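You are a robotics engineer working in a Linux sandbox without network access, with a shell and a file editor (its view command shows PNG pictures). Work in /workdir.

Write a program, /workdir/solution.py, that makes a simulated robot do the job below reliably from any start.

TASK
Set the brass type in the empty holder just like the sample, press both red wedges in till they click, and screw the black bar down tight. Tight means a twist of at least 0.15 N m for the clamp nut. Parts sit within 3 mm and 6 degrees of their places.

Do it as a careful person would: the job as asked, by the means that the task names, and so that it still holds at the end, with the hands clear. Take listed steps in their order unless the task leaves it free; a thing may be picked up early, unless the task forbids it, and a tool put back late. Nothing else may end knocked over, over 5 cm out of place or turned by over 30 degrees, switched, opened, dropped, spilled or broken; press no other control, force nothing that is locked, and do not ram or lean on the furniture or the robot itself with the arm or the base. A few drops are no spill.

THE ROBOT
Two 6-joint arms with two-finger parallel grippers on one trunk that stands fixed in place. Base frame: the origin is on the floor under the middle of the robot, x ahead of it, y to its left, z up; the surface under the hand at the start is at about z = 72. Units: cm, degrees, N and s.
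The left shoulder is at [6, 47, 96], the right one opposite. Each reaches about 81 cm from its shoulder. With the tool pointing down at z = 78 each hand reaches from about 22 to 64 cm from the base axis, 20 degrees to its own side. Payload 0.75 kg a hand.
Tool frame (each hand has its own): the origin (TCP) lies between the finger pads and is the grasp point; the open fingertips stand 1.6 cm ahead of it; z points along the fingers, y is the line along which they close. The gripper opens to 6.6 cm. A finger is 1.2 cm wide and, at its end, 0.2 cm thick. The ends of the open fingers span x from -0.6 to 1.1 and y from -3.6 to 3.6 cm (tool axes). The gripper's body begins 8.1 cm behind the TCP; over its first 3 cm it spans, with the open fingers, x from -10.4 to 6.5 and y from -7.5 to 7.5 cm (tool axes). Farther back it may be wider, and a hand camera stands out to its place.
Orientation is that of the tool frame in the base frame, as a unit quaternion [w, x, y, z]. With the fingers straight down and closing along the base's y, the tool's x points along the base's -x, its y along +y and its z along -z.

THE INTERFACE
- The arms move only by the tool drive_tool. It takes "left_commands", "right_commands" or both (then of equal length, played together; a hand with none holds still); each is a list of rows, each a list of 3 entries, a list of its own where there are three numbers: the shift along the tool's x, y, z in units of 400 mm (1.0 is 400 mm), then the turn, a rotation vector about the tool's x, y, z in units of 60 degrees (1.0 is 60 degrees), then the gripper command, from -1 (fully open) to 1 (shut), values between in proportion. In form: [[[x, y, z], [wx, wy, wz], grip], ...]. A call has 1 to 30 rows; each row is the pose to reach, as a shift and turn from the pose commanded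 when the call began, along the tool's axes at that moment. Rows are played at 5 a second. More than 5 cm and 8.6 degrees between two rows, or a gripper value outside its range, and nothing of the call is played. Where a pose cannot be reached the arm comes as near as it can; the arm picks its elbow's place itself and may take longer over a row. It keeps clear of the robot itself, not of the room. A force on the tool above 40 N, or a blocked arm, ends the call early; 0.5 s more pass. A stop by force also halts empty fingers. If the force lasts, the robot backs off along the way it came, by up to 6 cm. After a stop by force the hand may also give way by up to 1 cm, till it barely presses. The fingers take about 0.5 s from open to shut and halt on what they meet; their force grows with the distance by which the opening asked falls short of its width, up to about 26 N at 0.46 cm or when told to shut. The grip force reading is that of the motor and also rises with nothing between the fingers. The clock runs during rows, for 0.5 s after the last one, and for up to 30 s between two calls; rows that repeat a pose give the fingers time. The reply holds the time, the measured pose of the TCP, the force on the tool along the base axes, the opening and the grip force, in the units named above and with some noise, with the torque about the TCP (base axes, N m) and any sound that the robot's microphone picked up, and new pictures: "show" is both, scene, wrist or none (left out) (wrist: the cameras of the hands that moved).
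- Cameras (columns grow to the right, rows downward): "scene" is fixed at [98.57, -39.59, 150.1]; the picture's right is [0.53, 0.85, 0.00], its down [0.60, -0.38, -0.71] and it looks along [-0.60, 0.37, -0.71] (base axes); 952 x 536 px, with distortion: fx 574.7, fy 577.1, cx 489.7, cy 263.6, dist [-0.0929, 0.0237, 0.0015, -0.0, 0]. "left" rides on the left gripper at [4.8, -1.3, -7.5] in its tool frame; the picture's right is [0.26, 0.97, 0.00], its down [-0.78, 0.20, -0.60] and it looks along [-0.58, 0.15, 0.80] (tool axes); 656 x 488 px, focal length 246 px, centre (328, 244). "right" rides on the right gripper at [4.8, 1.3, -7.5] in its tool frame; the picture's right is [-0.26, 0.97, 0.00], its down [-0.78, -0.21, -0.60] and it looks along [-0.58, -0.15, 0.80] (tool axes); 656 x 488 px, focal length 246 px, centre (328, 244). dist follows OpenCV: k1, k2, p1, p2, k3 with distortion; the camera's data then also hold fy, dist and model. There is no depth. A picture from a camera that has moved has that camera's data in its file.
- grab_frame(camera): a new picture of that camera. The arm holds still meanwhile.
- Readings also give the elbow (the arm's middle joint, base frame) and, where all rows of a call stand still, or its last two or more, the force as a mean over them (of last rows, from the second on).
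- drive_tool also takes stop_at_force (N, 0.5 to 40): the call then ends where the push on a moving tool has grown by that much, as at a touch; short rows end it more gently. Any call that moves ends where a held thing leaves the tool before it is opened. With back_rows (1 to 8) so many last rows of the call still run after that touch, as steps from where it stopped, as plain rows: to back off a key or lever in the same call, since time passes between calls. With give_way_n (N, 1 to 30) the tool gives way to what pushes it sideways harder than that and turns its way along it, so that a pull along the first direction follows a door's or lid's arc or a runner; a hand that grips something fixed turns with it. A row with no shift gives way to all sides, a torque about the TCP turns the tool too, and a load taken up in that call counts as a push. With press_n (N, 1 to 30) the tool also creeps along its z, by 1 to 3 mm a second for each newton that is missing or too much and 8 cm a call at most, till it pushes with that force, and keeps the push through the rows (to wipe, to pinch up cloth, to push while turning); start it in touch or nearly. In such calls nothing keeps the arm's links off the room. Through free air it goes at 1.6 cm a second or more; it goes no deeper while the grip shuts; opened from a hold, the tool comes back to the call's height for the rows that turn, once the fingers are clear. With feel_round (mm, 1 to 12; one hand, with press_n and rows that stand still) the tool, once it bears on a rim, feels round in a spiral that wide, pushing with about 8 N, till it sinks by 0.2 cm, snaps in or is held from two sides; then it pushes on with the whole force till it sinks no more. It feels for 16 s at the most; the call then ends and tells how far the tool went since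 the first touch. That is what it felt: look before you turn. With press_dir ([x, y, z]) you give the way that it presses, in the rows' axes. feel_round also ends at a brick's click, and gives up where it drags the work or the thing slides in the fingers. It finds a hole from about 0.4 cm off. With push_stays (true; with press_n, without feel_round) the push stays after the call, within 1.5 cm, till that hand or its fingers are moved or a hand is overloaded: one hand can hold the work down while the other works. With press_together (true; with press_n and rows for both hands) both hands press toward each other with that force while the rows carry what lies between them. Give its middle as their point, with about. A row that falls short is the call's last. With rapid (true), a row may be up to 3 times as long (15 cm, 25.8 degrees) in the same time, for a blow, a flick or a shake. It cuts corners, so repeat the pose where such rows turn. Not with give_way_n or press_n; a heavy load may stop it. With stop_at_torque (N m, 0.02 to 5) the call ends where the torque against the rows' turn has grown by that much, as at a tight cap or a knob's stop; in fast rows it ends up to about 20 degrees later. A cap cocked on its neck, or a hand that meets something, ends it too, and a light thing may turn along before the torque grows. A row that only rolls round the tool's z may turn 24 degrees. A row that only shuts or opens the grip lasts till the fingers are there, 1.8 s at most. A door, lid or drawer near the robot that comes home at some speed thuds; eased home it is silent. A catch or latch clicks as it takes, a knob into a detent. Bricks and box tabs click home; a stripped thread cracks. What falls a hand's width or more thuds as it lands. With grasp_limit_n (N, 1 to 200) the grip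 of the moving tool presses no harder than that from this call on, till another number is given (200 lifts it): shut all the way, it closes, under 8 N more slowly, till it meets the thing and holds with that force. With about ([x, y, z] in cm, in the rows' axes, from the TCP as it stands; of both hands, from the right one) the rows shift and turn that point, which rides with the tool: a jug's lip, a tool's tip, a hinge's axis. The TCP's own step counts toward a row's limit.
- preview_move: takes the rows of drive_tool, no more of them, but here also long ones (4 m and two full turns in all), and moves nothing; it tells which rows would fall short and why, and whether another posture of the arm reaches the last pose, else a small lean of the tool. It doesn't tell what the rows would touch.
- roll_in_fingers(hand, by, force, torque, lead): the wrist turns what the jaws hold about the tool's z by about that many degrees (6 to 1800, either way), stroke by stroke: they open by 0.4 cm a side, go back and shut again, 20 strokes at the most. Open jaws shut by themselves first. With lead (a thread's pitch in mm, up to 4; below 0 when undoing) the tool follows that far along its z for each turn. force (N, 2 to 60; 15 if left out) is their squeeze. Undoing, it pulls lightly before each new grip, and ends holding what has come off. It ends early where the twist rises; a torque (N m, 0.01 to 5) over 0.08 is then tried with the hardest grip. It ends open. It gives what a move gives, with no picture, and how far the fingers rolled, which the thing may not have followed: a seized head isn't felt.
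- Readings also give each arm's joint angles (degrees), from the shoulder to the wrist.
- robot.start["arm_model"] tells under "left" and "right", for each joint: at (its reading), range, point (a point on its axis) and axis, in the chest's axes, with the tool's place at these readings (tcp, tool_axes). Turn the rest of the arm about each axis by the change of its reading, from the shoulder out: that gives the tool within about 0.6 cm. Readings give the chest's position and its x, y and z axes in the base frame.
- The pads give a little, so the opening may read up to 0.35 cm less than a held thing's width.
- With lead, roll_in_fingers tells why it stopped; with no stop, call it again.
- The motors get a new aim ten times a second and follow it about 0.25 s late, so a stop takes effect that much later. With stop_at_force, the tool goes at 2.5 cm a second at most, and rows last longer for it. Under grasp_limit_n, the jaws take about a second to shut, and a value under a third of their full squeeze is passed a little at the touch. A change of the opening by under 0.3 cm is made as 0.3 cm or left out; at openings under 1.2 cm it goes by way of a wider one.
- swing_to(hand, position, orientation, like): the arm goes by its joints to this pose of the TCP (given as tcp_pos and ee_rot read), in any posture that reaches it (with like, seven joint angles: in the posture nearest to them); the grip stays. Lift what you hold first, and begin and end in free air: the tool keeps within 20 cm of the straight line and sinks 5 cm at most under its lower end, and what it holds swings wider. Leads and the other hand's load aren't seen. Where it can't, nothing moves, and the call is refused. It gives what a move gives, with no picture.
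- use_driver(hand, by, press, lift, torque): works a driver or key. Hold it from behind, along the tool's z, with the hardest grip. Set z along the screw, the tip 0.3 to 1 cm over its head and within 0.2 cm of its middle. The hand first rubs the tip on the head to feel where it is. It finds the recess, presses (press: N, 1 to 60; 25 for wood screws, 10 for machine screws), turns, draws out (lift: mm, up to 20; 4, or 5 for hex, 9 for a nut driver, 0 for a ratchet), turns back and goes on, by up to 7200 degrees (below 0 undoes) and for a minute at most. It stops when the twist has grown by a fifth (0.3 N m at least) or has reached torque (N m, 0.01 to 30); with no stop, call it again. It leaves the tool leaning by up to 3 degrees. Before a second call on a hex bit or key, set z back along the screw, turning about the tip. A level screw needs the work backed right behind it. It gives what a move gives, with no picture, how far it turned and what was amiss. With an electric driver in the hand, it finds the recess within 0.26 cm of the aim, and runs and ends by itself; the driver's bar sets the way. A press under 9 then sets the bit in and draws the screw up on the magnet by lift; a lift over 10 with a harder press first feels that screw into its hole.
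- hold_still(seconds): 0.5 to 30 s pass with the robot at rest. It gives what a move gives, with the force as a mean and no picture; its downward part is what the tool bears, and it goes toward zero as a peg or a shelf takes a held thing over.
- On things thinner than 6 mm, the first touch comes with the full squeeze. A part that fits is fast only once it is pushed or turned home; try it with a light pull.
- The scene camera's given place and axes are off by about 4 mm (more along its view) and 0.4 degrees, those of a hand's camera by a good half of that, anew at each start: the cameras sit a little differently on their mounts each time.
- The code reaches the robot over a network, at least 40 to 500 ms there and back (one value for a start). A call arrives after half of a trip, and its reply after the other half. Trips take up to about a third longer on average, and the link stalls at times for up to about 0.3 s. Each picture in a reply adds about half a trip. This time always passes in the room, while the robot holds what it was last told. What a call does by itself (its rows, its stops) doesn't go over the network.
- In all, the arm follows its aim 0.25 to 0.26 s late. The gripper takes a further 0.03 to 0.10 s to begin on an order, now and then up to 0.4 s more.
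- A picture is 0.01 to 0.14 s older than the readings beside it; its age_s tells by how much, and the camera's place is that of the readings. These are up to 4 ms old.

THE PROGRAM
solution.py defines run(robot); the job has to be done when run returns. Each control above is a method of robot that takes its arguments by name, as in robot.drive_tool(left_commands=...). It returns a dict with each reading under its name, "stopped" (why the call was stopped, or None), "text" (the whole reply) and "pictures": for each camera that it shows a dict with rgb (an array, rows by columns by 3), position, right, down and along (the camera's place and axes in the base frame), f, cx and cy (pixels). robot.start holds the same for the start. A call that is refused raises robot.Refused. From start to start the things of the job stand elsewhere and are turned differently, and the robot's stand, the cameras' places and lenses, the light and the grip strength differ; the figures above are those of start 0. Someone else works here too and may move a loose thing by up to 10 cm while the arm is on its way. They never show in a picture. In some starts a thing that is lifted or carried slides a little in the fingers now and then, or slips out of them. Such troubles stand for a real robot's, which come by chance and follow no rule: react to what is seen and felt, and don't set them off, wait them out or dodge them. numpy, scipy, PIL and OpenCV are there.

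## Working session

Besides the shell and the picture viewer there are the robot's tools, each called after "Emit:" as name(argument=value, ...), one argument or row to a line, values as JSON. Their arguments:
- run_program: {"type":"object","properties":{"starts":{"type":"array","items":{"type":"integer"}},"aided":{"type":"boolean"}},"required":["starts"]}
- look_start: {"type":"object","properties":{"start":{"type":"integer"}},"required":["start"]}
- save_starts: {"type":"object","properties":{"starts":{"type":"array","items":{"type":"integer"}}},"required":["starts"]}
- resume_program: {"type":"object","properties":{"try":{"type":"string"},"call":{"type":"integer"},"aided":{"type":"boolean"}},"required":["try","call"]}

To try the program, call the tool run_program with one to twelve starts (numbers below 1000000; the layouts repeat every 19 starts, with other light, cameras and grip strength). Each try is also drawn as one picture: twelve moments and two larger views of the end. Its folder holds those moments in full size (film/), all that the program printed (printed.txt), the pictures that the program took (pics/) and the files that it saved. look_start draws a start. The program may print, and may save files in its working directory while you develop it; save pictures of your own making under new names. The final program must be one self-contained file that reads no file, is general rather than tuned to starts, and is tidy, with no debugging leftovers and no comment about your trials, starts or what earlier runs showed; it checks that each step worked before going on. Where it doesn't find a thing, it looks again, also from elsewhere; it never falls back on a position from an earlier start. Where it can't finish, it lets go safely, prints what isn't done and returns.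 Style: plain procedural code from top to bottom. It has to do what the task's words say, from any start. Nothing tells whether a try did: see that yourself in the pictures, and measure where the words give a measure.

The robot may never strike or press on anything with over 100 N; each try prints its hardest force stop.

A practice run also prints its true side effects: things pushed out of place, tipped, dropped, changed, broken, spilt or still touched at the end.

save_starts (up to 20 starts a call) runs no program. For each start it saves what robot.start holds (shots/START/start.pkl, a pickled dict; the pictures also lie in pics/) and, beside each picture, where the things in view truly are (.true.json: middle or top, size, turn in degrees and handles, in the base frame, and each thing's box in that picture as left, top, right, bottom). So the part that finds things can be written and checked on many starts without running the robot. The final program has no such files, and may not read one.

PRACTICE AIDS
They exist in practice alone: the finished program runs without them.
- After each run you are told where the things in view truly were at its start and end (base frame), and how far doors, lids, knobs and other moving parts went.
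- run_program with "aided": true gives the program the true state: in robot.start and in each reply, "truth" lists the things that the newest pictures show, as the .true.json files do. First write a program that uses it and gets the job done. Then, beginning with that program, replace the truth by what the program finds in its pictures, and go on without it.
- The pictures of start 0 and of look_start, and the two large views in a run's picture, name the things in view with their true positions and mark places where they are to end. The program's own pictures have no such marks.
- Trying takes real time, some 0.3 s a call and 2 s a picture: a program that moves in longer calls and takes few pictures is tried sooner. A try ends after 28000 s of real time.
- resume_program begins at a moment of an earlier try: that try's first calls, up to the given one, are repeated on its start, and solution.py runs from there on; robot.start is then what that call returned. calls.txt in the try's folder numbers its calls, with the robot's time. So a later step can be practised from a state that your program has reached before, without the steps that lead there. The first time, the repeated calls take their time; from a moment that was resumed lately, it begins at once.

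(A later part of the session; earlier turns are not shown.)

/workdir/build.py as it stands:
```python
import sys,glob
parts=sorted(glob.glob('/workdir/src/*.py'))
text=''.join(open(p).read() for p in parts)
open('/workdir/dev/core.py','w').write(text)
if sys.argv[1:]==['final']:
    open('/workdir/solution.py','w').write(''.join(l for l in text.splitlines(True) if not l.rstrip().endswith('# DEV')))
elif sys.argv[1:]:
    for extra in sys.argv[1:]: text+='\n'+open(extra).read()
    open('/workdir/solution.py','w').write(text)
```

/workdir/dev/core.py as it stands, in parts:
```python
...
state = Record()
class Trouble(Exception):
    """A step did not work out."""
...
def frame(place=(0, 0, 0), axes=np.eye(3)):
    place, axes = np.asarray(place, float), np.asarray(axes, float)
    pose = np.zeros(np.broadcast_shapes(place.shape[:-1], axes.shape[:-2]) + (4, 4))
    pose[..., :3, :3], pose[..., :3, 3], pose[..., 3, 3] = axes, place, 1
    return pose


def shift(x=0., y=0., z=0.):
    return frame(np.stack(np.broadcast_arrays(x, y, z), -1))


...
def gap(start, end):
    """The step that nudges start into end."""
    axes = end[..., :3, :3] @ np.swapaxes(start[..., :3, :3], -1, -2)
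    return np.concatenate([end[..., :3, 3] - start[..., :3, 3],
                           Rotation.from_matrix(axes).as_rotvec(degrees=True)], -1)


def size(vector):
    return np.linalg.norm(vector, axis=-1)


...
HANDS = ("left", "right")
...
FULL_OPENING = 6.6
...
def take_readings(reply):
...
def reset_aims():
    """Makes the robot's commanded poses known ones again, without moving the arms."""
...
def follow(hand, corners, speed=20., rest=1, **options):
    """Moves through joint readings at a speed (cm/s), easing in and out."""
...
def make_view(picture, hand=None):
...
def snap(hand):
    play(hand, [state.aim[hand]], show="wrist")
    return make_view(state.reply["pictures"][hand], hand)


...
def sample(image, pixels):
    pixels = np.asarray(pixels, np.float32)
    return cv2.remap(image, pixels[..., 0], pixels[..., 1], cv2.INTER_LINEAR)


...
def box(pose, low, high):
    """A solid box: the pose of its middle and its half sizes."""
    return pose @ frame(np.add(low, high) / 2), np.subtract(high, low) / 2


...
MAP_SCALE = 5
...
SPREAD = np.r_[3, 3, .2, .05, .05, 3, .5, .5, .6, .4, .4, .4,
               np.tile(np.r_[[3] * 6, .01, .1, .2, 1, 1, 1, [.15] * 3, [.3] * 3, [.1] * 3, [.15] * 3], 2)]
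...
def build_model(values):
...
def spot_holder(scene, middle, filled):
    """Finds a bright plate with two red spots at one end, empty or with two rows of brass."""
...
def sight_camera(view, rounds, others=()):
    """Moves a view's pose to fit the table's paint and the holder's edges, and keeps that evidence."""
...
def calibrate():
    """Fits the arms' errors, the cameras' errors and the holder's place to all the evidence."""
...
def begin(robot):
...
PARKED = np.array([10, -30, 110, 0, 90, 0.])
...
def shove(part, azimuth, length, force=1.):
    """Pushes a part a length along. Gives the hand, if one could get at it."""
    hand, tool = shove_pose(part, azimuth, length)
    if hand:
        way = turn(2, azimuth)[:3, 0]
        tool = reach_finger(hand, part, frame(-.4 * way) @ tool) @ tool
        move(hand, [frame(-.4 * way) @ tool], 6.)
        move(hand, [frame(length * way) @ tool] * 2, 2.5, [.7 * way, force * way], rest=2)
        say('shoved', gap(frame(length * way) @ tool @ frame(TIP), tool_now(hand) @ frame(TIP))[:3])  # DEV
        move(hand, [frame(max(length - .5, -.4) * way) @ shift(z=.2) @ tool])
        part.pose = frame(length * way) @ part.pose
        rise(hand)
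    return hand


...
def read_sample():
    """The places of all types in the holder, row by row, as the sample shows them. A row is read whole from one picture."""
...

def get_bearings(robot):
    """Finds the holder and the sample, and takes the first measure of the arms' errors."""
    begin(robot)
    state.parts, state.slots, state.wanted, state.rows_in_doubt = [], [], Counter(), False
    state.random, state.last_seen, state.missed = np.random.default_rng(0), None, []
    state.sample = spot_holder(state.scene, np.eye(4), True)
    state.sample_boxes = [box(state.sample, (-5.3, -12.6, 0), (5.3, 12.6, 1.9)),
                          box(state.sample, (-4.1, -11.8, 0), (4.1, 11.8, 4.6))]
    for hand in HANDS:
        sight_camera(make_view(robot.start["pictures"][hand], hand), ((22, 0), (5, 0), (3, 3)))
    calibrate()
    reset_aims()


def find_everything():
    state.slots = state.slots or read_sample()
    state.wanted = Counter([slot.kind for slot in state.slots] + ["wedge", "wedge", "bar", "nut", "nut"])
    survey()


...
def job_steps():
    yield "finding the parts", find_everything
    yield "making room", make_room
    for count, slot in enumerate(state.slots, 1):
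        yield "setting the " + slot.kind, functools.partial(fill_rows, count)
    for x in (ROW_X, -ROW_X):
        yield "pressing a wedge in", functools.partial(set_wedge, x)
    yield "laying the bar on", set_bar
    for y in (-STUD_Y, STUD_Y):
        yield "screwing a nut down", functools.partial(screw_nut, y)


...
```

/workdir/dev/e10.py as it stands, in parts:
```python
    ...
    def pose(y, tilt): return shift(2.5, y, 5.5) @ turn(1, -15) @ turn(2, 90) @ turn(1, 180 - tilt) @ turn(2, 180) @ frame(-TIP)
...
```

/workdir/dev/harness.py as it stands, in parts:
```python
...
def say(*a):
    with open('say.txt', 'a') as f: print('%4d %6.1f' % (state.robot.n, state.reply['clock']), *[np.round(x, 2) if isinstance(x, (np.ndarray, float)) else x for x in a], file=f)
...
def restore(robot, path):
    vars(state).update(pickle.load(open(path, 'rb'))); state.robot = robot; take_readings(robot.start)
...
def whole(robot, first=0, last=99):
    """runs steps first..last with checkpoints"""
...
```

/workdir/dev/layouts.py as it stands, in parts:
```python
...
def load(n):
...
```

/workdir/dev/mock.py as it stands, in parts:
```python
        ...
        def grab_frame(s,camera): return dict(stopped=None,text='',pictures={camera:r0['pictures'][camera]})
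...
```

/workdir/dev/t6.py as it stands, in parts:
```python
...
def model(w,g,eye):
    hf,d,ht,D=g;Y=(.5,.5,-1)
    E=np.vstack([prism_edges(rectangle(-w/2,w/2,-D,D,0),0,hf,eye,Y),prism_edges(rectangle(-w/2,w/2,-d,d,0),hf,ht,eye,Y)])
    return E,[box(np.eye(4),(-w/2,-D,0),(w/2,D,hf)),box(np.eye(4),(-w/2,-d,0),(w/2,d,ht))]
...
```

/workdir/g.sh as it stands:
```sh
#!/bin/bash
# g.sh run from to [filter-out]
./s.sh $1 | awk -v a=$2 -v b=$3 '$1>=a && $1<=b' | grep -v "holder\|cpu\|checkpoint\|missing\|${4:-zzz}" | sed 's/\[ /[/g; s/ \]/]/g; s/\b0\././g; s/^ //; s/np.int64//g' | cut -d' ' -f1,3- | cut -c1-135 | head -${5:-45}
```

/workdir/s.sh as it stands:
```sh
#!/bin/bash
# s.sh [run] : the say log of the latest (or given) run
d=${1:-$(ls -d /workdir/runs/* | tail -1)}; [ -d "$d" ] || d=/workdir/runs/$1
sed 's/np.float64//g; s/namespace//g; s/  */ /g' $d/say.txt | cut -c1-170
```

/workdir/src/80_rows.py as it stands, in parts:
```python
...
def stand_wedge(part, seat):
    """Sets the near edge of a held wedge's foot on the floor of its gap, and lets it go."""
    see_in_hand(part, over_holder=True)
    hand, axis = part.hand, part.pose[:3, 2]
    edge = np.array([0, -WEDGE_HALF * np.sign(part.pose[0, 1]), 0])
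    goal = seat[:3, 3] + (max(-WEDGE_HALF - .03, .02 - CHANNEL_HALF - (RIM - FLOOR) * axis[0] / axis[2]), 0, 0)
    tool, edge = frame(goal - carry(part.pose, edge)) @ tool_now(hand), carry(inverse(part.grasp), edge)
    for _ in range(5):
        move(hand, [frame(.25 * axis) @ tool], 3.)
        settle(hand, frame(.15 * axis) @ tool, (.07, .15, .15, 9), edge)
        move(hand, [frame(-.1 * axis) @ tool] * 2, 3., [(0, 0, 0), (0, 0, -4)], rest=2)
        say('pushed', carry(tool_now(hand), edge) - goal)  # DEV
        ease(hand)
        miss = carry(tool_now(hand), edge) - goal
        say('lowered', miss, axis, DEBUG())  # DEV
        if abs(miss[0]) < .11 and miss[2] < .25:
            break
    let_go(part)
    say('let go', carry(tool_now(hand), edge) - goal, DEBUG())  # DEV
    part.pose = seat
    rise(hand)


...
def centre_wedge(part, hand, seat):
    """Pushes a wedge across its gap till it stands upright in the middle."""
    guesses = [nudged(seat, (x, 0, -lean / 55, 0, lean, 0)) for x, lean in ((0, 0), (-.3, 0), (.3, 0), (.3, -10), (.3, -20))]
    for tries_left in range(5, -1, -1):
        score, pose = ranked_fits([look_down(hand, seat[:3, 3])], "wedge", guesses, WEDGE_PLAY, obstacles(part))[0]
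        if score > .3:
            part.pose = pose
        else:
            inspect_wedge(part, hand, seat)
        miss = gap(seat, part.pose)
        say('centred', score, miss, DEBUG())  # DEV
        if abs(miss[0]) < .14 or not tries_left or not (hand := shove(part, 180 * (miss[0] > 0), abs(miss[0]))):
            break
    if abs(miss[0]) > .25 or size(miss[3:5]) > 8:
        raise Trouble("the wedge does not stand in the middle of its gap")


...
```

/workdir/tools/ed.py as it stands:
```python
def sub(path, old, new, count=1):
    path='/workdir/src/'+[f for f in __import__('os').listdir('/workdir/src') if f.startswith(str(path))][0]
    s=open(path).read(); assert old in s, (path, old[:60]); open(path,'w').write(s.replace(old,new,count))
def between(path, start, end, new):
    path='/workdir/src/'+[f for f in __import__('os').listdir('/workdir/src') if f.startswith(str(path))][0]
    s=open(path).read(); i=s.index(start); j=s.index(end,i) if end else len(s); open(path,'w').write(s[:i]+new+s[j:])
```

Emit:
resume_program(
  try="044_start41",
  call=356,
  aided=true,
)

```text
start 41: the program ran to its end; ended at 837 s after 16 calls; force stops 0; side effects: none; picture: runs/047_start41/film.png
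truly, at the start (base frame, cm): letter k type middle [47.2, -6.5, 73.6], turned -32.0 degrees; letter e type middle [45.5, -1.2, 73.6], turned 123.0 degrees; letter e type middle [46.1, 28.8, 73.6], turned -161.0 degrees; letter p type middle [41.9, 22.2, 73.6], turned -179.0 degrees; letter s type middle [50.7, 24.7, 73.6], turned 175.0 degrees; flower type middle [58.2, 16.1, 73.6], turned -18.0 degrees; letter w type middle [57.1, 32.5, 73.6], turned 178.0 degrees; letter a type middle [63.9, 17.3, 73.6], turned -30.0 degrees; letter r type middle [58.9, 21.6, 73.6], turned -71.0 degrees; letter m type middle [48.9, 33.8, 73.6], turned 38.0 degrees; flower type middle [47.4, 6.4, 73.6], turned -66.0 degrees; clamp bar middle [49.6, -33.4, 73.2], turned -87.0 degrees; red wedge middle [57.9, 10.7, 72.8], turned 41.0 degrees; clamp nut middle [45.6, -14.2, 72.7], turned 94.0 degrees; red wedge middle [45.3, 11.1, 72.8], turned -165.0 degrees; clamp nut middle [44.8, -30.8, 72.7], turned -20.0 degrees
truly, at the end (base frame, cm): letter k type middle [60.0, -11.9, 74.9], turned -90.0 degrees; letter e type middle [60.0, -9.9, 74.9], turned -90.0 degrees; letter e type middle [60.0, -8.1, 74.9], turned -90.0 degrees; letter p type middle [60.1, -6.3, 74.9], turned -90.0 degrees; letter s type middle [60.0, -4.3, 74.8], turned -90.0 degrees; flower type middle [54.9, -2.0, 74.9], turned -90.0 degrees; letter w type middle [55.0, -11.6, 74.8], turned -90.0 degrees; letter a type middle [55.0, -9.1, 74.9], turned -90.0 degrees; letter r type middle [54.9, -6.9, 74.8], turned -90.0 degrees; letter m type middle [55.0, -4.5, 74.8], turned -90.0 degrees; flower type middle [60.1, -2.1, 74.8], turned -90.0 degrees; clamp bar middle [49.6, -33.4, 73.2], turned -87.0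 degrees; red wedge middle [57.9, 10.7, 72.8], turned 41.0 degrees; clamp nut middle [45.6, -14.2, 72.7], turned 94.0 degrees; red wedge middle [60.0, 0.1, 74.5], turned 91.0 degrees; clamp nut middle [44.8, -30.8, 72.7], turned -20.0 degrees
```

```bash
cd /workdir; cat runs/04[5-7]_start41/say.txt | grep -v "holder\|settled"
```

```text
   2  818.8 in hand wedge 0.72 2.0 [-0.02  0.03  0.01  0.04 -0.11 -0.07]
   8  828.3 pushed [-0.04 -0.1   0.14]
  10  829.3 lowered [-0.04 -0.14  0.16] [-0.5  -0.01  0.86] [59.2, 0.1, 75.0|y89 t31
  12  831.6 let go [0.16 0.12 0.04] [59.9, 0.1, 74.6|y94 t10
  16  836.3 centred 0.93 [ 0.04 -0.11  0.02  0.38 -0.12  0.31] [60.1, 0.1, 74.5|y90 t0
   2  818.9 in hand wedge 0.67 2.0 [-0.02  0.03  0.01  0.04 -0.08 -0.05]
   8  828.9 pushed [-0.04 -0.11  0.14]
  10  829.9 lowered [-0.04 -0.11  0.14] [-0.51 -0.    0.86] [59.2, 0.1, 75.0|y89 t31
  12  832.1 let go [0.08 0.09 0.12] [59.9, 0.1, 74.6|y94 t10
  16  836.7 centred 0.82 [ 0.02 -0.11  0.03  0.17  0.05 -0.24] [60.1, 0.1, 74.5|y90 t0
   2  818.8 in hand wedge 0.78 2.0 [ 0.01  0.01 -0.03  0.01 -0.09  0.  ]
   8  828.4 pushed [-0.02 -0.05  0.08]
  10  829.4 lowered [-0.03 -0.1   0.09] [-0.51 -0.    0.86] [59.2, 0.1, 74.9|y90 t31
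  12  831.6 let go [0.14 0.1  0.01] [59.9, 0.1, 74.6|y94 t9
  16  836.2 centred 0.92 [ 0.01 -0.13  0.02  0.44 -0.13  1.23] [60.0, 0.1, 74.5|y91 t0
```

```bash
cd /workdir; sed -i "/if checkpoint('held'): return  # DEV/d" src/80_rows.py
cat > dev/e15.py <<'EOF'
def DEBUG(): return ''
real_stand = stand_wedge
OFF = [.35, -.3]
def stand_wedge(part, seat):
    real_stand(part, shift(OFF.pop(0) if OFF else 0) @ seat)
def main(robot):
    import glob
    restore(robot, CP); state.missed = []
    whole(robot, 13, 14)
EOF
grep -h "STEP 13" runs/038_start11/say.txt runs/039_start41/say.txt runs/039_start37/say.txt; echo "CP='/workdir/runs/038_start11/cp_s13.pkl'" > dev/cpn.py; python build.py dev/harness.py dev/e15.py dev/cpn.py
```

```text
 229  505.0 STEP 13 pressing a wedge in
 316  713.2 STEP 13 pressing a wedge in
 326  714.2 STEP 13 pressing a wedge in
```

Emit:
resume_program(
  try="038_start11",
  call=229,
)

```text
start 11: the program ran to its end; ended at 891 s after 199 calls; force stops 0; side effects: none; picture: runs/048_start11/film.png
truly, at the start (base frame, cm): letter k type middle [29.6, 6.9, 73.6], turned -87.0 degrees; letter e type middle [36.2, -0.4, 73.6], turned -160.0 degrees; letter e type middle [41.3, 12.0, 73.6], turned 90.0 degrees; letter p type middle [40.4, 27.3, 73.6], turned 177.0 degrees; letter s type middle [47.4, 23.7, 73.6], turned 41.0 degrees; flower type middle [35.6, 28.9, 73.6], turned 149.0 degrees; letter w type middle [30.8, 0.9, 73.6], turned 166.0 degrees; letter a type middle [35.1, 16.3, 73.6], turned -80.0 degrees; letter r type middle [38.8, 22.1, 73.6], turned -21.0 degrees; letter m type middle [48.9, -1.3, 73.6], turned 88.0 degrees; flower type middle [35.1, 6.4, 73.6], turned 45.0 degrees; clamp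 bar middle [34.8, -33.1, 73.2], turned -83.0 degrees; red wedge middle [29.1, 23.2, 72.8], turned -43.0 degrees; clamp nut middle [33.7, 11.7, 72.7], turned 35.0 degrees; red wedge middle [44.9, -15.0, 72.8], turned -133.0 degrees; clamp nut middle [36.1, -13.3, 72.7], turned -23.0 degrees
truly, at the end (base frame, cm): letter k type middle [45.0, -6.9, 74.8], turned -90.0 degrees; letter e type middle [45.0, -4.9, 74.9], turned -90.0 degrees; letter e type middle [45.0, -3.1, 74.9], turned -90.0 degrees; letter p type middle [45.0, -1.3, 74.9], turned -90.0 degrees; letter s type middle [45.1, 0.7, 74.9], turned -90.0 degrees; flower type middle [45.0, 2.9, 74.9], turned -90.0 degrees; letter w type middle [40.0, -6.6, 74.8], turned -90.0 degrees; letter a type middle [40.0, -4.1, 74.9], turned -90.0 degrees; letter r type middle [39.9, -1.8, 74.9], turned -90.0 degrees; letter m type middle [40.0, 0.5, 74.9], turned -90.0 degrees; flower type middle [40.0, 2.9, 74.9], turned -90.0 degrees; clamp bar middle [34.8, -33.1, 73.2], turned -83.0 degrees; red wedge middle [39.9, 5.1, 74.4], turned 94.0 degrees; clamp nut middle [33.7, 11.7, 72.7], turned 35.0 degrees; red wedge middle [45.0, 5.1, 74.4], turned 90.0 degrees; clamp nut middle [36.1, -13.3, 72.7], turned -23.0 degrees
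clock 890.9
```

```bash
cd /workdir; cat runs/048_start11/say.txt | grep -v "holder\|settled\|press [0-9]* .*[0-9] $" | cut -c1-150; ./g.sh 039_start47 140 230 'settled|holder|shove options' 40
```

```text
   0  505.0 checkpoint s13
   0  505.0 STEP 13 pressing a wedge in
  16  534.0 plan wedge right 6.65 [-13.24  -6.     0.8    0.    90.     0.  ] tilt 7.5 w 2.4 [-12.31  -4.16   0.8  -58.11  75.73  58.11]
  24  559.1 in hand wedge 0.87 2.32 [ 0.05 -0.02  0.08  0.07  0.09 -0.01]
  27  565.2 plan wedge left 2.68 [-12.3   -4.19   0.8  -58.11  75.73  58.11] tilt 52.5 w 2.1 False
  35  590.1 in hand wedge 0.53 2.0 [-0.08 -0.05  0.01  0.03 -0.14  0.03]
  35  590.1 way 0 [  2.54   6.12   1.4    0.     0.   -90.  ] 0.92
  37  594.8 packed [-0.18 -0.19  0.81  0.14 -0.01 -0.12]
  39  597.3 in hand wedge 0.75 2.0 [ 0.02  0.05 -0.03  0.04 -0.03 -0.02]
  45  606.2 pushed [-0.27 -0.02 -0.05]
  46  607.1 lowered [-0.29 -0.01 -0.05] [ 0. -0.  1.] 
  52  615.7 pushed [-0.26 -0.03 -0.04]
  53  616.6 lowered [-0.29 -0.02 -0.04] [ 0. -0.  1.] 
  59  625.1 pushed [-0.28  0.01 -0.06]
  60  626.1 lowered [-0.3   0.01 -0.05] [ 0. -0.  1.] 
  66  634.7 pushed [-0.23 -0.02 -0.03]
  67  635.6 lowered [-0.27  0.   -0.04] [ 0. -0.  1.] 
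  73  644.4 pushed [-0.26 -0.02 -0.05]
  74  645.5 lowered [-0.29 -0.01 -0.06] [ 0. -0.  1.] 
  75  647.1 let go [-0.2  -0.11  0.07] 
  78  651.1 centred 0.64 [ 0.06 -0.21  0.13 -5.09 -1.14 -0.02] 
  80  656.9 rows in doubt
  80  656.9 finger left 0.3 tilt 15.0 [-43.17  50.8   66.22 -12.3   54.22 -33.86]
  89  673.1 press 18 [-0.19  0.15 -0.34] [ 3.15 -3.17] 50.94 snap
  91  676.0 cpu 17.13
  91  676.0 checkpoint s14
  91  676.0 STEP 14 pressing a wedge in
 107  711.9 plan wedge left 7.23 [ -12.52   23.43    0.79 -102.31   40.08  102.26] tilt 15.0 w 2.4 [-13.6    5.96   0.8  -46.72  80.93  46.72]
 114  729.1 in hand wedge 0.75 2.32 [-0.06  0.    0.14 -0.01 -0.11 -0.01]
 117  735.1 plan wedge left 2.66 [-13.49   5.97   0.8  -46.72  80.93  46.72] tilt 52.5 w 2.1 False
 125  755.2 in hand wedge 0.67 2.0 [-0.02 -0.02 -0.02  0.02 -0.17  0.  ]
 125  755.2 way 0 [ -2.54   6.12   1.4    0.     0.   -90.  ] 0.93
 127  759.7 packed [-0.14 -0.2   0.8   0.08  0.14 -0.16]
 129  762.3 in hand wedge 0.73 2.0 [-0.02 -0.01  0.04  0.06  0.01 -0.02]
 131  765.9 pushed [-0.07  0.03 -0.14]
 132  766.8 lowered [-0.08  0.02 -0.14] [ 0. -0.  1.] 
 133  768.3 let go [-0.1  -0.01 -0.12] 
 136  772.4 centred 0.4 [-0.09  0.    0.01 -1.08 -6.77  1.67] 
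 140  779.8 rows in doubt
 140  779.8 finger left 0.31 tilt 15.0 [-46.48  45.59  76.96 -15.25  51.53 -34.61]
 158  812.8 inspected wedge 0.67 [-0.41  0.02 -0.02] 0.72 [  0.3  -0.2  -0.3  -5.2 -13.9  -0. ]
 159  814.3 centred 0.74 [-0.39  0.03 -0.04 -0.78 -0.2  -0.86] 
 159  814.3 shove options 3584
 159  814.3 finger left 5.57 tilt 22.5 [-60.88  44.79  83.92  30.43  44.36 -78.94]
 166  827.2 shoved [0.29 0.27 0.06]
 170  832.8 centred 0.87 [ 0.21  0.03 -0.09 -0.61 -0.07  0.58] 
 170  832.8 shove options 2482
 170  832.8 finger left 4.86 tilt 22.5 [-41.33  51.49  69.44 -25.07  58.28  49.87]
 176  845.8 shoved [-0.15 -0.06 -0.18]
 180  851.4 centred 0.44 [-0.08  0.05  0.05  0.3   0.66  1.2 ] 
 185  862.3 rows in doubt
 185  862.3 finger left 0.38 tilt 15.0 [-47.52  43.63  80.78 -12.95  46.14 143.71]
 193  877.1 press 15 [-0.06  0.23 -0.28] [ 2.35 -3.16] 43.76 snap
 195  880.1 cpu 27.11
 195  880.1 checkpoint end
140 in hand S .92 1.94 [-.09 -.04 .01 .13 .21 -.12]
143 plan S right 10.5 [-12.87 2.03 . . . -30.] tilt 30.0 w 2.83 False
149 settled 1 [-.01 .05 .06 .26]
154 TROUBLE stopped in row 8 (right hand): the held thing left the tool; the commanded pose is now the measured one
165 stray S [8.75 5. 2.] .59 [9.08 5.02 3.2 137.71 -115.41 -.21] .09
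167 rows in doubt
167 shove options 0
167 shove options 0
167 shove options 0
167 shove options 0
167 shove options 0
167 shove options 0
167 shove options 0
167 shove options 0
167 shove options 0
167 shove options 0
167 shove options 0
167 shove options 0
167 TROUBLE no hand can get at the S
171 rows in doubt
171 shove options 0
171 shove options 0
171 shove options 0
171 shove options 0
171 shove options 0
171 shove options 0
171 shove options 0
171 shove options 0
171 shove options 0
171 shove options 0
171 shove options 0
171 shove options 0
171 TROUBLE no hand can get at the S
175 rows in doubt
175 shove options 0
175 shove options 0
175 shove options 0
175 shove options 0
175 shove options 0
175 shove options 0
```

```bash
cd /workdir/tools; cat > e82.py <<'EOF'
from ed import *
sub(80, "shove(part, 180 * (miss[0] > 0), abs(miss[0])))", "shove(part, 180 * (miss[0] > 0), abs(miss[0]), 0.))")
sub(70, "[.7 * way, force * way]", "[min(force, .7) * way, force * way]")
import re
s=open('/workdir/src/80_rows.py').read().replace(', DEBUG())',')'); open('/workdir/src/80_rows.py','w').write(s)
EOF
python e82.py; cd ..; grep -n "DEBUG\|FORCE" src/*; cat src/40*
```

```text
# ---------------------------------------------------------------- finding the holder, calibrating the arms

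TABLE_HEIGHT = 72.
HOLDER_X, HOLDER_Y, RIM, FLOOR = 4.8, 12.03, 1.82, 1.2
ROW_X, CHANNEL_HALF, CHANNEL_END = 2.54, 1.46, 6.96
STUD_Y, STUD_RADIUS, STUD_TOP = 10.2, .3, 4.5
MAP_SCALE = 5
MAP = grid(-26, 26, -55, 60, 0., 1 / MAP_SCALE)
# Spreads of what is unknown: the holder's place, the scene camera, and for each arm the joint
# offsets, the joints' flex, the camera's mount and the shoulder.
SPREAD = np.r_[3, 3, .2, .05, .05, 3, .5, .5, .6, .4, .4, .4,
               np.tile(np.r_[[3] * 6, .01, .1, .2, 1, 1, 1, [.15] * 3, [.3] * 3, [.1] * 3, [.15] * 3], 2)]
POSE_NOISE = np.array([.06, .06, .05, .2, .2, .2])


def holder_boxes(pose=np.eye(4)):
    inner, outer = ROW_X - CHANNEL_HALF, ROW_X + CHANNEL_HALF
    spans = [((-HOLDER_X, -HOLDER_Y, 0), (HOLDER_X, HOLDER_Y, FLOOR)), ((-inner, -HOLDER_Y, 0), (inner, HOLDER_Y, RIM))]
    for side in (-1, 1):
        x0, x1 = sorted((side * outer, side * HOLDER_X))
        y0, y1 = sorted((side * CHANNEL_END, side * HOLDER_Y))
        spans += [((x0, -HOLDER_Y, 0), (x1, HOLDER_Y, RIM)), ((-HOLDER_X, y0, 0), (HOLDER_X, y1, RIM)),
                  ((-STUD_RADIUS, side * STUD_Y - STUD_RADIUS, 0), (STUD_RADIUS, side * STUD_Y + STUD_RADIUS, STUD_TOP))]
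    return [box(pose, *span) for span in spans]


def holder_edges(eye):
    """The holder's outline, its channels and the red marks, as they show from the eye."""
    edges = [edge_points(rectangle(-HOLDER_X, HOLDER_X, -HOLDER_Y, HOLDER_Y, RIM), (1, 0, 0, STEP))]
    for x in (-ROW_X, ROW_X):
        top, bottom = (rectangle(x - CHANNEL_HALF, x + CHANNEL_HALF, -CHANNEL_END, CHANNEL_END, z) for z in (RIM, FLOOR))
        facing = [eye[1] + CHANNEL_END, x + CHANNEL_HALF - eye[0], CHANNEL_END - eye[1], eye[0] - x + CHANNEL_HALF]
        for i, ahead in enumerate(facing):
            pair = [i, (i + 1) % 4]
            if ahead * (RIM - FLOOR) / (eye[2] - RIM)**2 > .012:
                edges.append(edge_points(np.array(top)[pair], (-1, 0, 0, STEP), closed=False))
                if i != 2:
                    edges.append(edge_points(np.array(bottom)[pair], (1, 0, 0, STEP), closed=False))
            elif ahead < 0 and i != 2:
                edges.append(edge_points(np.array(top)[pair], (1, 0, 0, LINE), closed=False))
        edges.append(edge_points(np.roll(rectangle(x - 1, x + 1, 5.4, 6.9, FLOOR), 1, 0), (1, -1, 0, STEP), closed=False))
    edges = np.vstack(edges)
    return edges[~behind(eye, edges[:, :3], holder_boxes())]


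def build_model(values):
    site = inverse(nudged(state.site, values[:6]))
    model = Record(scene=site @ nudged(state.scene_given, values[6:12]), arms={})
    for hand, own in zip(HANDS, values[12:].reshape(2, -1)):
        model.arms[hand] = Record(offset=own[:6], flex=own[6:12], mount=nudged(MOUNT[hand], own[12:18]),
                                  shoulder=site @ nudged(SHOULDER[hand], own[18:24]))
    return model


def likeness(picture, pattern):
    pattern = cv2.GaussianBlur(pattern.astype(np.float32), (0, 0), 1)
    return cv2.matchTemplate(picture.astype(np.float32), pattern, cv2.TM_CCOEFF_NORMED).clip(0)


def spot_holder(scene, middle, filled):
    """Finds a bright plate with two red spots at one end, empty or with two rows of brass."""
    x, y, _ = np.moveaxis(grid(-7, 7, -14, 14, 0, .25), -1, 0)
    plate, rows = (abs(x) < HOLDER_X) & (abs(y) < HOLDER_Y), abs(abs(x) - ROW_X) < 1
    places = grid(-35, 35, -55, 55, 3.3 if filled else 1.5, .25)
    best = (0, None)
    for yaw in range(-24, 25, 3):
        around = middle @ turn(2, yaw)
        red, green, blue = cv2.split(sample(scene.image, project(scene, carry(around, places))))
        score = likeness((red - green - 25).clip(0, 60), rows & (abs(y - 6.15) < .75))**.5
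        if filled:
            score *= likeness((np.minimum(red, green) - blue).clip(0, 40), rows & (abs(y + .9) < 6))
        else:
            score *= likeness(np.minimum(red, blue).clip(0, 130), plate)
        i, j = np.unravel_index(score.argmax(), score.shape)
        if score[i, j] > best[0]:
            best = (score[i, j], around @ shift(*places[i + x.shape[0] // 2, j + x.shape[1] // 2, :2]))
    return best[1]


def table_texture(view):
    """The table's paint as seen from above, and where it shows."""
    pixels = project(view, MAP)
    red, green, blue = cv2.split(sample(cv2.GaussianBlur(view.image, (0, 0), 1.3) if view.hand else view.image, pixels))
    eye = view.pose[:3, 3]
    shows = in_sight(view, pixels) & (blue > red - 2) & (red < 150) & (blue > green - 5) & (size(MAP - eye) < 3.2 * eye[2])
    shows = cv2.erode(shows.astype(np.float32), np.ones((3, 3)))
    paint = np.log(blue + 25) - .6 * np.log(red + 25)
    fine, coarse = (cv2.GaussianBlur(paint * shows, (0, 0), s) / (cv2.GaussianBlur(shows, (0, 0), s) + 1e-3) for s in (.7, 4))
    return (fine - coarse) * shows, shows


def match_texture(view, reference, reach, half=12):
    """Pairs of table points: where the view puts a patch of paint, and where the scene camera does."""
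    paint, shows = table_texture(view)
    cover = cv2.blur(shows * reference[1], (2 * half + 1,) * 2)
    edge, pairs = half + reach, []
    for i, j in itertools.product(range(edge, paint.shape[0] - edge, 8), range(edge, paint.shape[1] - edge, 8)):
        patch = paint[i - half:i + half + 1, j - half:j + half + 1]
        if cover[i, j] < .6 or patch.std() < .01:
            continue
        score = cv2.matchTemplate(reference[0][i - edge:i + edge + 1, j - edge:j + edge + 1], patch, cv2.TM_CCORR_NORMED)
        a, b = np.unravel_index(score.argmax(), score.shape)
        if score[a, b] > .5 and 0 < min(a, b) and max(a, b) < 2 * reach:
            step = [index - reach + .5 * (low - high) / (low - 2 * score[a, b] + high - 1e-9)
                    for index, (low, _, high) in ((a, score[a - 1:a + 2, b]), (b, score[a, b - 1:b + 2]))]
            pairs.append((MAP[i, j], MAP[i, j] + np.r_[step, 0] / MAP_SCALE))
    return np.reshape(pairs, (-1, 2, 3))


def sight_camera(view, rounds, others=()):
    """Moves a view's pose to fit the table's paint and the holder's edges, and keeps that evidence."""
    scene = state.scene
    reference = table_texture(scene)
    for paint_reach, edge_reach in rounds:
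        pairs = match_texture(view, reference, paint_reach) if paint_reach else np.zeros((0, 2, 3))
        rays, scene_rays = carry(inverse(view.pose), pairs[:, 0]), carry(inverse(scene.pose), pairs[:, 1])
        edges = holder_edges(view.pose[:3, 3])
        edges = edges[~behind(view.pose[:3, 3], edges[:, :3], others)]
        found, normal, strength = find_edges(view, np.eye(4), edges, max(edge_reach, 1))
        good = (strength > 10) & (edge_reach > 0)

        def misses(step):
            pose = nudged(view.pose, step[:6])
            paint = on_plane(pose, rays) - on_plane(nudged(scene.pose, step[6:]), scene_rays)
            across = ((project(view, edges[good, :3], pose) - found[good]) * normal[good]).sum(1)
            return np.r_[paint[:, :2].ravel() / .07, across / .4]

        for tolerance in (16, 8, 4, 2, 1, 1, 1)[0 if paint_reach > 6 else 2:]:
            miss, slope = slopes(misses, 12)
            weight = .25 / (1 + (miss / tolerance)**2)
            info, pull = slope.T @ (slope * weight[:, None]), slope.T @ (weight * miss)
            step = -np.linalg.solve(info[:6, :6] + np.diag([2, 2, 2, 1, 1, 1]), pull[:6])
            view.pose = nudged(view.pose, step)
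    agreeing = int((abs(miss) < 2).sum())
    if agreeing < 40 or agreeing < .5 * len(miss):
        return False
    noise = np.zeros((12, 12))
    if view.hand:
        swing = np.eye(6)
        swing[:3, 3:] = np.radians(np.cross(np.eye(3), -10 * view.pose[:3, 2])).T
        noise[:6, :6] = swing @ np.diag(POSE_NOISE**2) @ swing.T
    blur = np.linalg.inv(np.eye(12) + info @ noise)
    state.evidence.append(Record(hand=view.hand, joints=getattr(view, "joints", None), pose=view.pose, scene=scene.pose,
                                 info=blur @ info, pull=blur @ (pull + info[:, :6] @ step)))
    return True


def calibrate():
    """Fits the arms' errors, the cameras' errors and the holder's place to all the evidence."""
    evidence = state.evidence
    seen, scenes = np.array([e.pose for e in evidence]), np.array([e.scene for e in evidence])
    info, pull = np.array([e.info for e in evidence]), np.array([e.pull for e in evidence])

    def misses(step):
        model = build_model(state.values + step * SPREAD)
        poses = np.tile(model.scene, (len(evidence), 1, 1))
        for hand in HANDS:
            own = [i for i, e in enumerate(evidence) if e.hand == hand]
            if own:
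                poses[own] = tool_pose(hand, np.array([evidence[i].joints for i in own]), model) @ model.arms[hand].mount
        return np.hstack([gap(seen, poses), gap(scenes, model.scene)])

    for softness in (1e6, 100, 30):
        miss, slope = slopes(misses, len(SPREAD))
        strain = np.einsum("nij,nj->ni", info, miss)
        weight = 1 / (1 + (strain * miss).sum(1) / softness)
        normal = np.einsum("n,nia,nib->ab", weight, slope, info @ slope) + np.eye(len(SPREAD))
        push = np.einsum("n,nia,ni->a", weight, slope, strain + pull) + state.values / SPREAD
        state.values = state.values - np.linalg.solve(normal, push) * SPREAD
    state.model = build_model(state.values)
    state.scene.pose = state.model.scene


def begin(robot):
    vars(state).clear()
    state.robot, state.evidence, state.heard = robot, [], ""
    state.joints, state.opening, state.aim = {}, {}, {}
    state.load, state.asked = dict.fromkeys(HANDS, 0.), dict.fromkeys(HANDS, FULL_OPENING)
    take_readings(robot.start)
    state.scene = make_view(robot.start["pictures"]["scene"])
    state.scene_given = state.scene.pose
    state.site = spot_holder(state.scene, shift(50, 0, TABLE_HEIGHT), filled=False)
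    state.values = np.zeros(len(SPREAD))
    state.model = build_model(state.values)
    state.scene.pose = state.model.scene
    sight_camera(state.scene, ((0, 4), (0, 2), (0, 2)))
    calibrate()
```

Emit:
save_starts(
  starts=[1000,1001,1002,1003,1004,1005,1006,1007,1008,1009,1010,1011,1012,1013,1014,1015,1016,1017,1018,1019],
)

```text
shots/1000: start.pkl, pics/000_scene.true.json, pics/000_right.true.json, pics/000_left.true.json
shots/1001: start.pkl, pics/000_scene.true.json, pics/000_right.true.json, pics/000_left.true.json
shots/1002: start.pkl, pics/000_scene.true.json, pics/000_right.true.json, pics/000_left.true.json
shots/1003: start.pkl, pics/000_scene.true.json, pics/000_right.true.json, pics/000_left.true.json
shots/1004: start.pkl, pics/000_scene.true.json, pics/000_right.true.json, pics/000_left.true.json
shots/1005: start.pkl, pics/000_scene.true.json, pics/000_right.true.json, pics/000_left.true.json
shots/1006: start.pkl, pics/000_scene.true.json, pics/000_right.true.json, pics/000_left.true.json
shots/1007: start.pkl, pics/000_scene.true.json, pics/000_right.true.json, pics/000_left.true.json
shots/1008: start.pkl, pics/000_scene.true.json, pics/000_right.true.json, pics/000_left.true.json
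shots/1009: start.pkl, pics/000_scene.true.json, pics/000_right.true.json, pics/000_left.true.json
shots/1010: start.pkl, pics/000_scene.true.json, pics/000_right.true.json, pics/000_left.true.json
shots/1011: start.pkl, pics/000_scene.true.json, pics/000_right.true.json, pics/000_left.true.json
shots/1012: start.pkl, pics/000_scene.true.json, pics/000_right.true.json, pics/000_left.true.json
shots/1013: start.pkl, pics/000_scene.true.json, pics/000_right.true.json, pics/000_left.true.json
shots/1014: start.pkl, pics/000_scene.true.json, pics/000_right.true.json, pics/000_left.true.json
shots/1015: start.pkl, pics/000_scene.true.json, pics/000_right.true.json, pics/000_left.true.json
shots/1016: start.pkl, pics/000_scene.true.json, pics/000_right.true.json, pics/000_left.true.json
shots/1017: start.pkl, pics/000_scene.true.json, pics/000_right.true.json, pics/000_left.true.json
shots/1018: start.pkl, pics/000_scene.true.json, pics/000_right.true.json, pics/000_left.true.json
shots/1019: start.pkl, pics/000_scene.true.json, pics/000_right.true.json, pics/000_left.true.json
```

```bash
cd /workdir; cat src/30* | sed -n 1,110p; ls shots/0 shots/0/pics; head -c 600 shots/0/pics/000_scene.true.json
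```

```text
# ---------------------------------------------------------------- cameras and edges

MOUNT = {"left": frame((4.765, -1.275, -7.44), Rotation.from_matrix(
             np.transpose([[.2553, .9669, 0], [-.7757, .2047, -.597], [-.577, .1525, .8024]])).as_matrix()),
         "right": frame((4.765, 1.275, -7.44), Rotation.from_matrix(
             np.transpose([[-.2553, .9669, 0], [-.7757, -.2047, -.597], [-.577, -.1525, .8024]])).as_matrix())}
# A finger's cross-sections: height along the tool, its span in x, and its span outward from the opening.
FINGER = np.array([[1.75, -.35, .8, -.1, .2], [-2.7, -.8, 1.65, .3, 1.75], [-3.9, -1, 2.4, .4, 2.4],
                   [-4.7, -1.1, 2.65, .5, 2.7], [-5.7, -1.2, 2.55, .5, 2.7], [-7, -1.2, 2.1, .5, 2.7]])


def finger_corners(opening, side):
    return np.array([[(x, side * (y + opening / 2), z) for x, y in ((x0, y0), (x1, y0), (x1, y1), (x0, y1))]
                     for z, x0, x1, y0, y1 in FINGER])


def make_view(picture, hand=None):
    view = Record(hand=hand, image=picture["rgb"].astype(np.float32), dist=picture.get("dist"),
                  focal=np.array([picture["f"], picture.get("fy", picture["f"])]),
                  centre=np.array([picture["cx"], picture["cy"]]) - .5)
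    view.hidden = np.zeros(view.image.shape[:2], np.uint8)
    if hand is None:
        axes = np.transpose([picture["right"], picture["down"], picture["along"]])
        view.pose = frame(picture["position"], Rotation.from_matrix(axes).as_matrix())
        return view
    view.joints, view.opening = state.joints[hand], state.opening[hand]
    view.pose = state.model.arms[hand].mount
    for side in (-1, 1):
        rings = project(view, finger_corners(view.opening, side)).clip(-3000, 3000).astype(np.int32)
        for pair in zip(rings, rings[1:]):
            cv2.fillConvexPoly(view.hidden, cv2.convexHull(np.vstack(pair)), 1)
    view.hidden = cv2.dilate(view.hidden, np.ones((9, 9), np.uint8))
    view.pose = tool_pose(hand, view.joints) @ view.pose
    return view


def snap(hand):
    play(hand, [state.aim[hand]], show="wrist")
    return make_view(state.reply["pictures"][hand], hand)


def project(view, points, pose=None):
    pose = view.pose if pose is None else pose
    seen = (points - pose[:3, 3]) @ pose[:3, :3]
    flat = seen[..., :2] / np.maximum(seen[..., 2:], .05)
    if view.dist is not None:
        k1, k2, p1, p2, _ = view.dist
        x, y = flat[..., :1], flat[..., 1:]
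        r2 = np.minimum(x * x + y * y, 3)
        flat = flat * (1 + k1 * r2 + k2 * r2 * r2) + np.concatenate(
            [2 * p1 * x * y + p2 * (r2 + 2 * x * x), p1 * (r2 + 2 * y * y) + 2 * p2 * x * y], -1)
    return flat * view.focal + view.centre


def sample(image, pixels):
    pixels = np.asarray(pixels, np.float32)
    return cv2.remap(image, pixels[..., 0], pixels[..., 1], cv2.INTER_LINEAR)


def in_sight(view, pixels, margin=4):
    height, width = view.hidden.shape
    inside = np.clip(pixels, margin, [width - 1 - margin, height - 1 - margin])
    whole = inside.round().astype(int)
    return (inside == pixels).all(-1) & (view.hidden[whole[..., 1], whole[..., 0]] == 0)


def on_plane(pose, rays, height=0.):
    rays = rays @ pose[:3, :3].T
    return pose[:3, 3] + rays * (height - pose[2, 3]) / rays[..., 2:]


def box(pose, low, high):
    """A solid box: the pose of its middle and its half sizes."""
    return pose @ frame(np.add(low, high) / 2), np.subtract(high, low) / 2


def behind(eye, points, boxes, margin=-.01):
    """Which points are hidden from the eye by any of the boxes."""
    hidden = np.zeros(len(points), bool)
    for pose, half in boxes:
        start = (eye - pose[:3, 3]) @ pose[:3, :3]
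        ray = (points - eye) @ pose[:3, :3] + 1e-9
        a, b = (-half - margin - start) / ray, (half + margin - start) / ray
        enter, leave = np.minimum(a, b).max(1), np.maximum(a, b).min(1)
        hidden |= (enter < leave) & (enter < 1) & (leave > 0)
    return hidden


def edge_points(corners, colour, spacing=.25, closed=True):
    """Rows of point, direction and the colour that grows toward the left, along a line of corners."""
    corners = np.array(corners, float)
    rows = []
    for a, b in list(zip(corners, np.roll(corners, -1, 0)))[:None if closed else -1]:
        count = max(1, int(size(b - a) / spacing))
        for share in (np.arange(count) + .5) / count:
            rows.append([*(a + share * (b - a)), *((b - a) / size(b - a)), *colour])
    return np.array(rows)


def rectangle(x0, x1, y0, y1, z):
    return [(x0, y0, z), (x1, y0, z), (x1, y1, z), (x0, y1, z)]


def circle(x, y, z, radius, count=24):
    return turn(2, np.arange(count) * 360 / count)[:, :3, 0] * radius + (x, y, z)


def grid(x0, x1, y0, y1, z, spacing):
    return np.stack(np.meshgrid(np.arange(x0, x1 + spacing / 2, spacing), np.arange(y0, y1 + spacing / 2, spacing), z,
shots/0:
pics
start.pkl

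shots/0/pics:
000_left.json
000_left.png
000_left.true.json
000_right.json
000_right.png
000_right.true.json
000_scene.json
000_scene.png
000_scene.true.json
{"time_s": 0.0, "things": [{"name": "letter k type", "centre": [48.8, 33.0, 73.6], "size": [2.1, 2.8, 3.3], "yaw": 175.0, "tilt": 0, "foot_top_z": [72.0, 75.3], "box": [660, 233, 680, 255]}, {"name": "letter e type", "centre": [43.9, 7.5, 73.6], "size": [1.8, 2.8, 3.3], "yaw": -46.0, "tilt": 0, "foot_top_z": [72.0, 75.3], "box": [541, 269, 558, 290]}, {"name": "letter e type", "centre": [57.2, 16.9, 73.6], "size": [1.8, 2.8, 3.3], "yaw": -118.0, "tilt": 0, "foot_top_z": [72.0, 75.3], "box": [630, 295, 647, 317]}, {"name": "letter p type", "centre": [40.0, 40.9, 73.6], "size": [1.9, 2.8, 3.3], 
```

```bash
cd /workdir/tools; cat > e83.py <<'EOF'
from ed import *
sub(40, '''    best = (0, None)
    for yaw in range(-24''', '''    best = (LEAST_LIKENESS, None)
    for yaw in range(-24''')
sub(40, '''    return best[1]


def table_texture''', '''    if best[1] is None:
        raise Trouble("the sample does not show" if filled else "the empty holder does not show")
    say('spotted', filled, float(best[0]))  # DEV
    return best[1]


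def table_texture''')
sub(40, 'MAP_SCALE = 5\n', 'LEAST_LIKENESS, MAP_SCALE = .15, 5\n')
between(40, 'def begin(robot):', None, '''def set_site(picture, site):
    """Starts the model afresh from a picture of the scene and a guess at the holder's pose in the base frame."""
    state.scene, state.site, state.evidence, state.values = make_view(picture), site, [], np.zeros(len(SPREAD))
    state.scene_given = state.scene.pose
    state.model = build_model(state.values)
    state.scene.pose = state.model.scene


def find_holders(picture):
    """Finds the empty holder, which becomes the origin, and the sample."""
    set_site(picture, spot_holder(make_view(picture), WORK_MIDDLE, filled=False))
    if not sight_camera(state.scene, ((0, 4), (0, 2), (0, 2))):
        raise Trouble("the holder's edges do not show")
    calibrate()
    state.sample = spot_holder(state.scene, np.eye(4), filled=True)
    state.sample_boxes = [box(state.sample, (-5.3, -12.6, 0), (5.3, 12.6, 1.9)),
                          box(state.sample, (-4.1, -11.8, 0), (4.1, 11.8, 4.6))]
''')
sub(40, 'TABLE_HEIGHT = 72.\n', 'WORK_MIDDLE = shift(50, 0, 72)\n')
between(95, 'def get_bearings(robot):', 'def find_everything', '''def begin(robot):
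    vars(state).clear()
    state.robot, state.heard, state.random = robot, "", np.random.default_rng(0)
    state.joints, state.opening, state.aim = {}, {}, {}
    state.load, state.asked = dict.fromkeys(HANDS, 0.), dict.fromkeys(HANDS, FULL_OPENING)
    state.parts, state.slots, state.wanted, state.missed = [], [], Counter(), []
    state.rows_in_doubt, state.last_seen = False, None
    take_readings(robot.start)
    set_site(robot.start["pictures"]["scene"], WORK_MIDDLE)
    reset_aims()


def get_bearings():
    """Finds the holders, with the arms out of the way if need be, and takes the first measure of the arms' errors."""
    try:
        find_holders(state.robot.start["pictures"]["scene"])
    except Trouble:
        joints = dict(state.joints)
        for hand in HANDS:
            follow(hand, [PARKED])
        picture = state.robot.grab_frame(camera="scene")["pictures"]["scene"]
        for hand in HANDS:
            follow(hand, [joints[hand]])
        find_holders(picture)
    for hand in HANDS:
        sight_camera(snap(hand), ((22, 0), (5, 0), (3, 3)))
    calibrate()


''')
sub(95, '''    state.slots = state.slots or read_sample()
''', '''    state.slots = state.slots or read_sample()
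''')
sub(95, '''    yield "finding the parts", find_everything
''', '''    yield "finding the holder and the sample", get_bearings
    yield "finding the parts", find_everything
''')
sub(95, '''    get_bearings(robot)
    steps''', '''    begin(robot)
    steps''')
EOF
python e83.py; cd ..; grep -n "TABLE_HEIGHT" src/* dev/*.py | grep -v "core.py"; cat dev/full.py; python build.py
cat > tools/t83.py <<'EOF'
import sys,json; sys.path.insert(0,'/workdir/dev')
from lg import *
out=[]
core.say=lambda *a: out.append(round(a[2],2)) if a[0]=='spotted' else None
core.reset_aims=lambda:None
for n in list(range(19))+list(range(1000,1020)):
    st=pickle.load(open(f'/workdir/shots/{n}/start.pkl','rb')); out.clear()
    begin(Record(start=st))
    try: find_holders(st['pictures']['scene'])
    except Trouble as t: print(n,t,out); continue
    ok=[]
    for h in HANDS:
        v=make_view(st['pictures'][h],h);p0=v.pose.copy(); ok.append((sight_camera(v,((22,0),(5,0),(3,3))),round(float(size(gap(p0,v.pose)[3:])),1)))
    print(n,n%19,out,state.site[:2,3].round(1),state.sample[:2,3].round(1),ok)
EOF
python tools/t83.py
```

```text
def main(robot):
    state.robot = robot
    get_bearings(robot)
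    whole(robot)
0 0 [0.71, 0.64] [51.8 -0.5] [  3.  -28.4] [(True, 4.6), (True, 2.5)]
1 1 [0.85, 0.64] [47.5 -1. ] [  3.  -28.6] [(True, 1.4), (True, 3.5)]
2 2 [0.78, 0.65] [52.8 -1. ] [  3.  -28.6] [(True, 4.3), (True, 3.2)]
3 3 [0.85, 0.58] [57.  -6.8] [  2.8 -28.2] [(True, 2.2), (True, 4.3)]
4 4 [0.8, 0.63] [48.2  4.8] [  2.5 -28.5] [(True, 5.4), (True, 3.4)]
5 5 [0.88, 0.62] [52.8  4.2] [  3.  -28.4] [(True, 1.6), (True, 2.5)]
6 6 [0.68, 0.56] [47.  4.] [  3.  -28.4] [(True, 3.5), (True, 3.7)]
7 7 [0.69, 0.69] [41.9 -1.1] [  2.8 -28.8] [(True, 5.0), (True, 3.7)]
8 8 [0.8, 0.6] [43.  -1.2] [  2.2 -29.2] [(True, 2.7), (True, 3.0)]
9 9 [0.82, 0.61] [58.2 -6. ] [  2.8 -28.6] [(True, 1.1), (True, 1.5)]
10 10 [0.78, 0.6] [48.   3.2] [  2.5 -29. ] [(True, 2.7), (True, 5.8)]
11 11 [0.6, 0.54] [41.5 -0.5] [  2.  -28.6] [(True, 3.0), (True, 4.5)]
12 12 [0.78, 0.64] [52.  -1.5] [  3.  -28.6] [(True, 6.4), (True, 2.6)]
13 13 [0.64, 0.62] [57.2 -6.6] [  2.8 -28.8] [(True, 4.9), (True, 4.5)]
14 14 [0.8, 0.61] [57.5 -1. ] [  2.7 -28.4] [(True, 1.9), (True, 2.2)]
15 15 [0.72, 0.57] [47.2  3.8] [  2.8 -28.6] [(True, 4.0), (True, 4.2)]
16 16 [0.85, 0.58] [57.2 -1.2] [  2.8 -28.8] [(True, 2.2), (True, 3.0)]
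17 17 [0.76, 0.53] [52.8 -1.2] [  3.  -28.4] [(True, 3.4), (True, 4.0)]
18 18 [0.87, 0.67] [58.  -6.5] [  3.  -28.6] [(True, 3.0), (True, 2.5)]
1000 12 [0.79, 0.61] [52.4 -1.4] [  2.8 -28.8] [(True, 6.1), (True, 2.5)]
1001 13 [0.68, 0.58] [57.5 -6. ] [  3.  -28.4] [(True, 5.5), (True, 4.6)]
1002 14 [0.86, 0.57] [56.8 -1. ] [  3.  -28.4] [(True, 1.9), (True, 1.7)]
1003 15 [0.76, 0.6] [45.7  4.2] [  3.  -28.6] [(True, 4.1), (True, 4.0)]
1004 16 [0.85, 0.55] [58.8 -1.2] [  2.8 -28.5] [(True, 2.1), (True, 2.9)]
1005 17 [0.76, 0.53] [52.2 -0.8] [  3.  -28.4] [(True, 3.2), (True, 4.5)]
1006 18 [0.75, 0.61] [56.7 -6.4] [  2.5 -28.8] [(True, 3.0), (True, 2.2)]
1007 0 [0.71, 0.61] [52.5 -0.8] [  2.8 -28.5] [(True, 4.5), (True, 2.4)]
1008 1 [0.79, 0.61] [47.5 -1.8] [  2.5 -28.5] [(True, 1.0), (True, 3.9)]
1009 2 [0.81, 0.63] [51.8 -1. ] [  2.8 -28.5] [(True, 4.4), (True, 3.3)]
1010 3 [0.78, 0.59] [57.2 -6.6] [  2.8 -28.9] [(True, 2.1), (False, 1.9)]
1011 4 [0.8, 0.65] [47.8  3.8] [  3.  -28.4] [(True, 5.5), (True, 3.2)]
1012 5 [0.84, 0.64] [52.2  4. ] [  2.8 -28.5] [(True, 1.5), (True, 2.9)]
1013 6 [0.74, 0.6] [47.2  4.2] [  3.  -28.6] [(True, 4.0), (True, 3.2)]
1014 7 [0.54, 0.51] [43.5 -0.7] [  2.5 -28.2] [(True, 5.0), (True, 3.8)]
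1015 8 [0.79, 0.6] [42.  -0.5] [  3.  -28.5] [(True, 2.9), (True, 2.8)]
1016 9 [0.84, 0.61] [57.5 -6. ] [  2.8 -28.2] [(True, 1.3), (True, 1.4)]
1017 10 [0.83, 0.66] [47.5  4. ] [  2.8 -28.8] [(True, 2.1), (True, 4.9)]
1018 11 [0.66, 0.61] [42. -2.] [  3.  -28.6] [(True, 3.2), (True, 4.7)]
1019 12 [0.8, 0.66] [52.8 -1. ] [  3.  -28.6] [(True, 6.7), (True, 2.9)]
```

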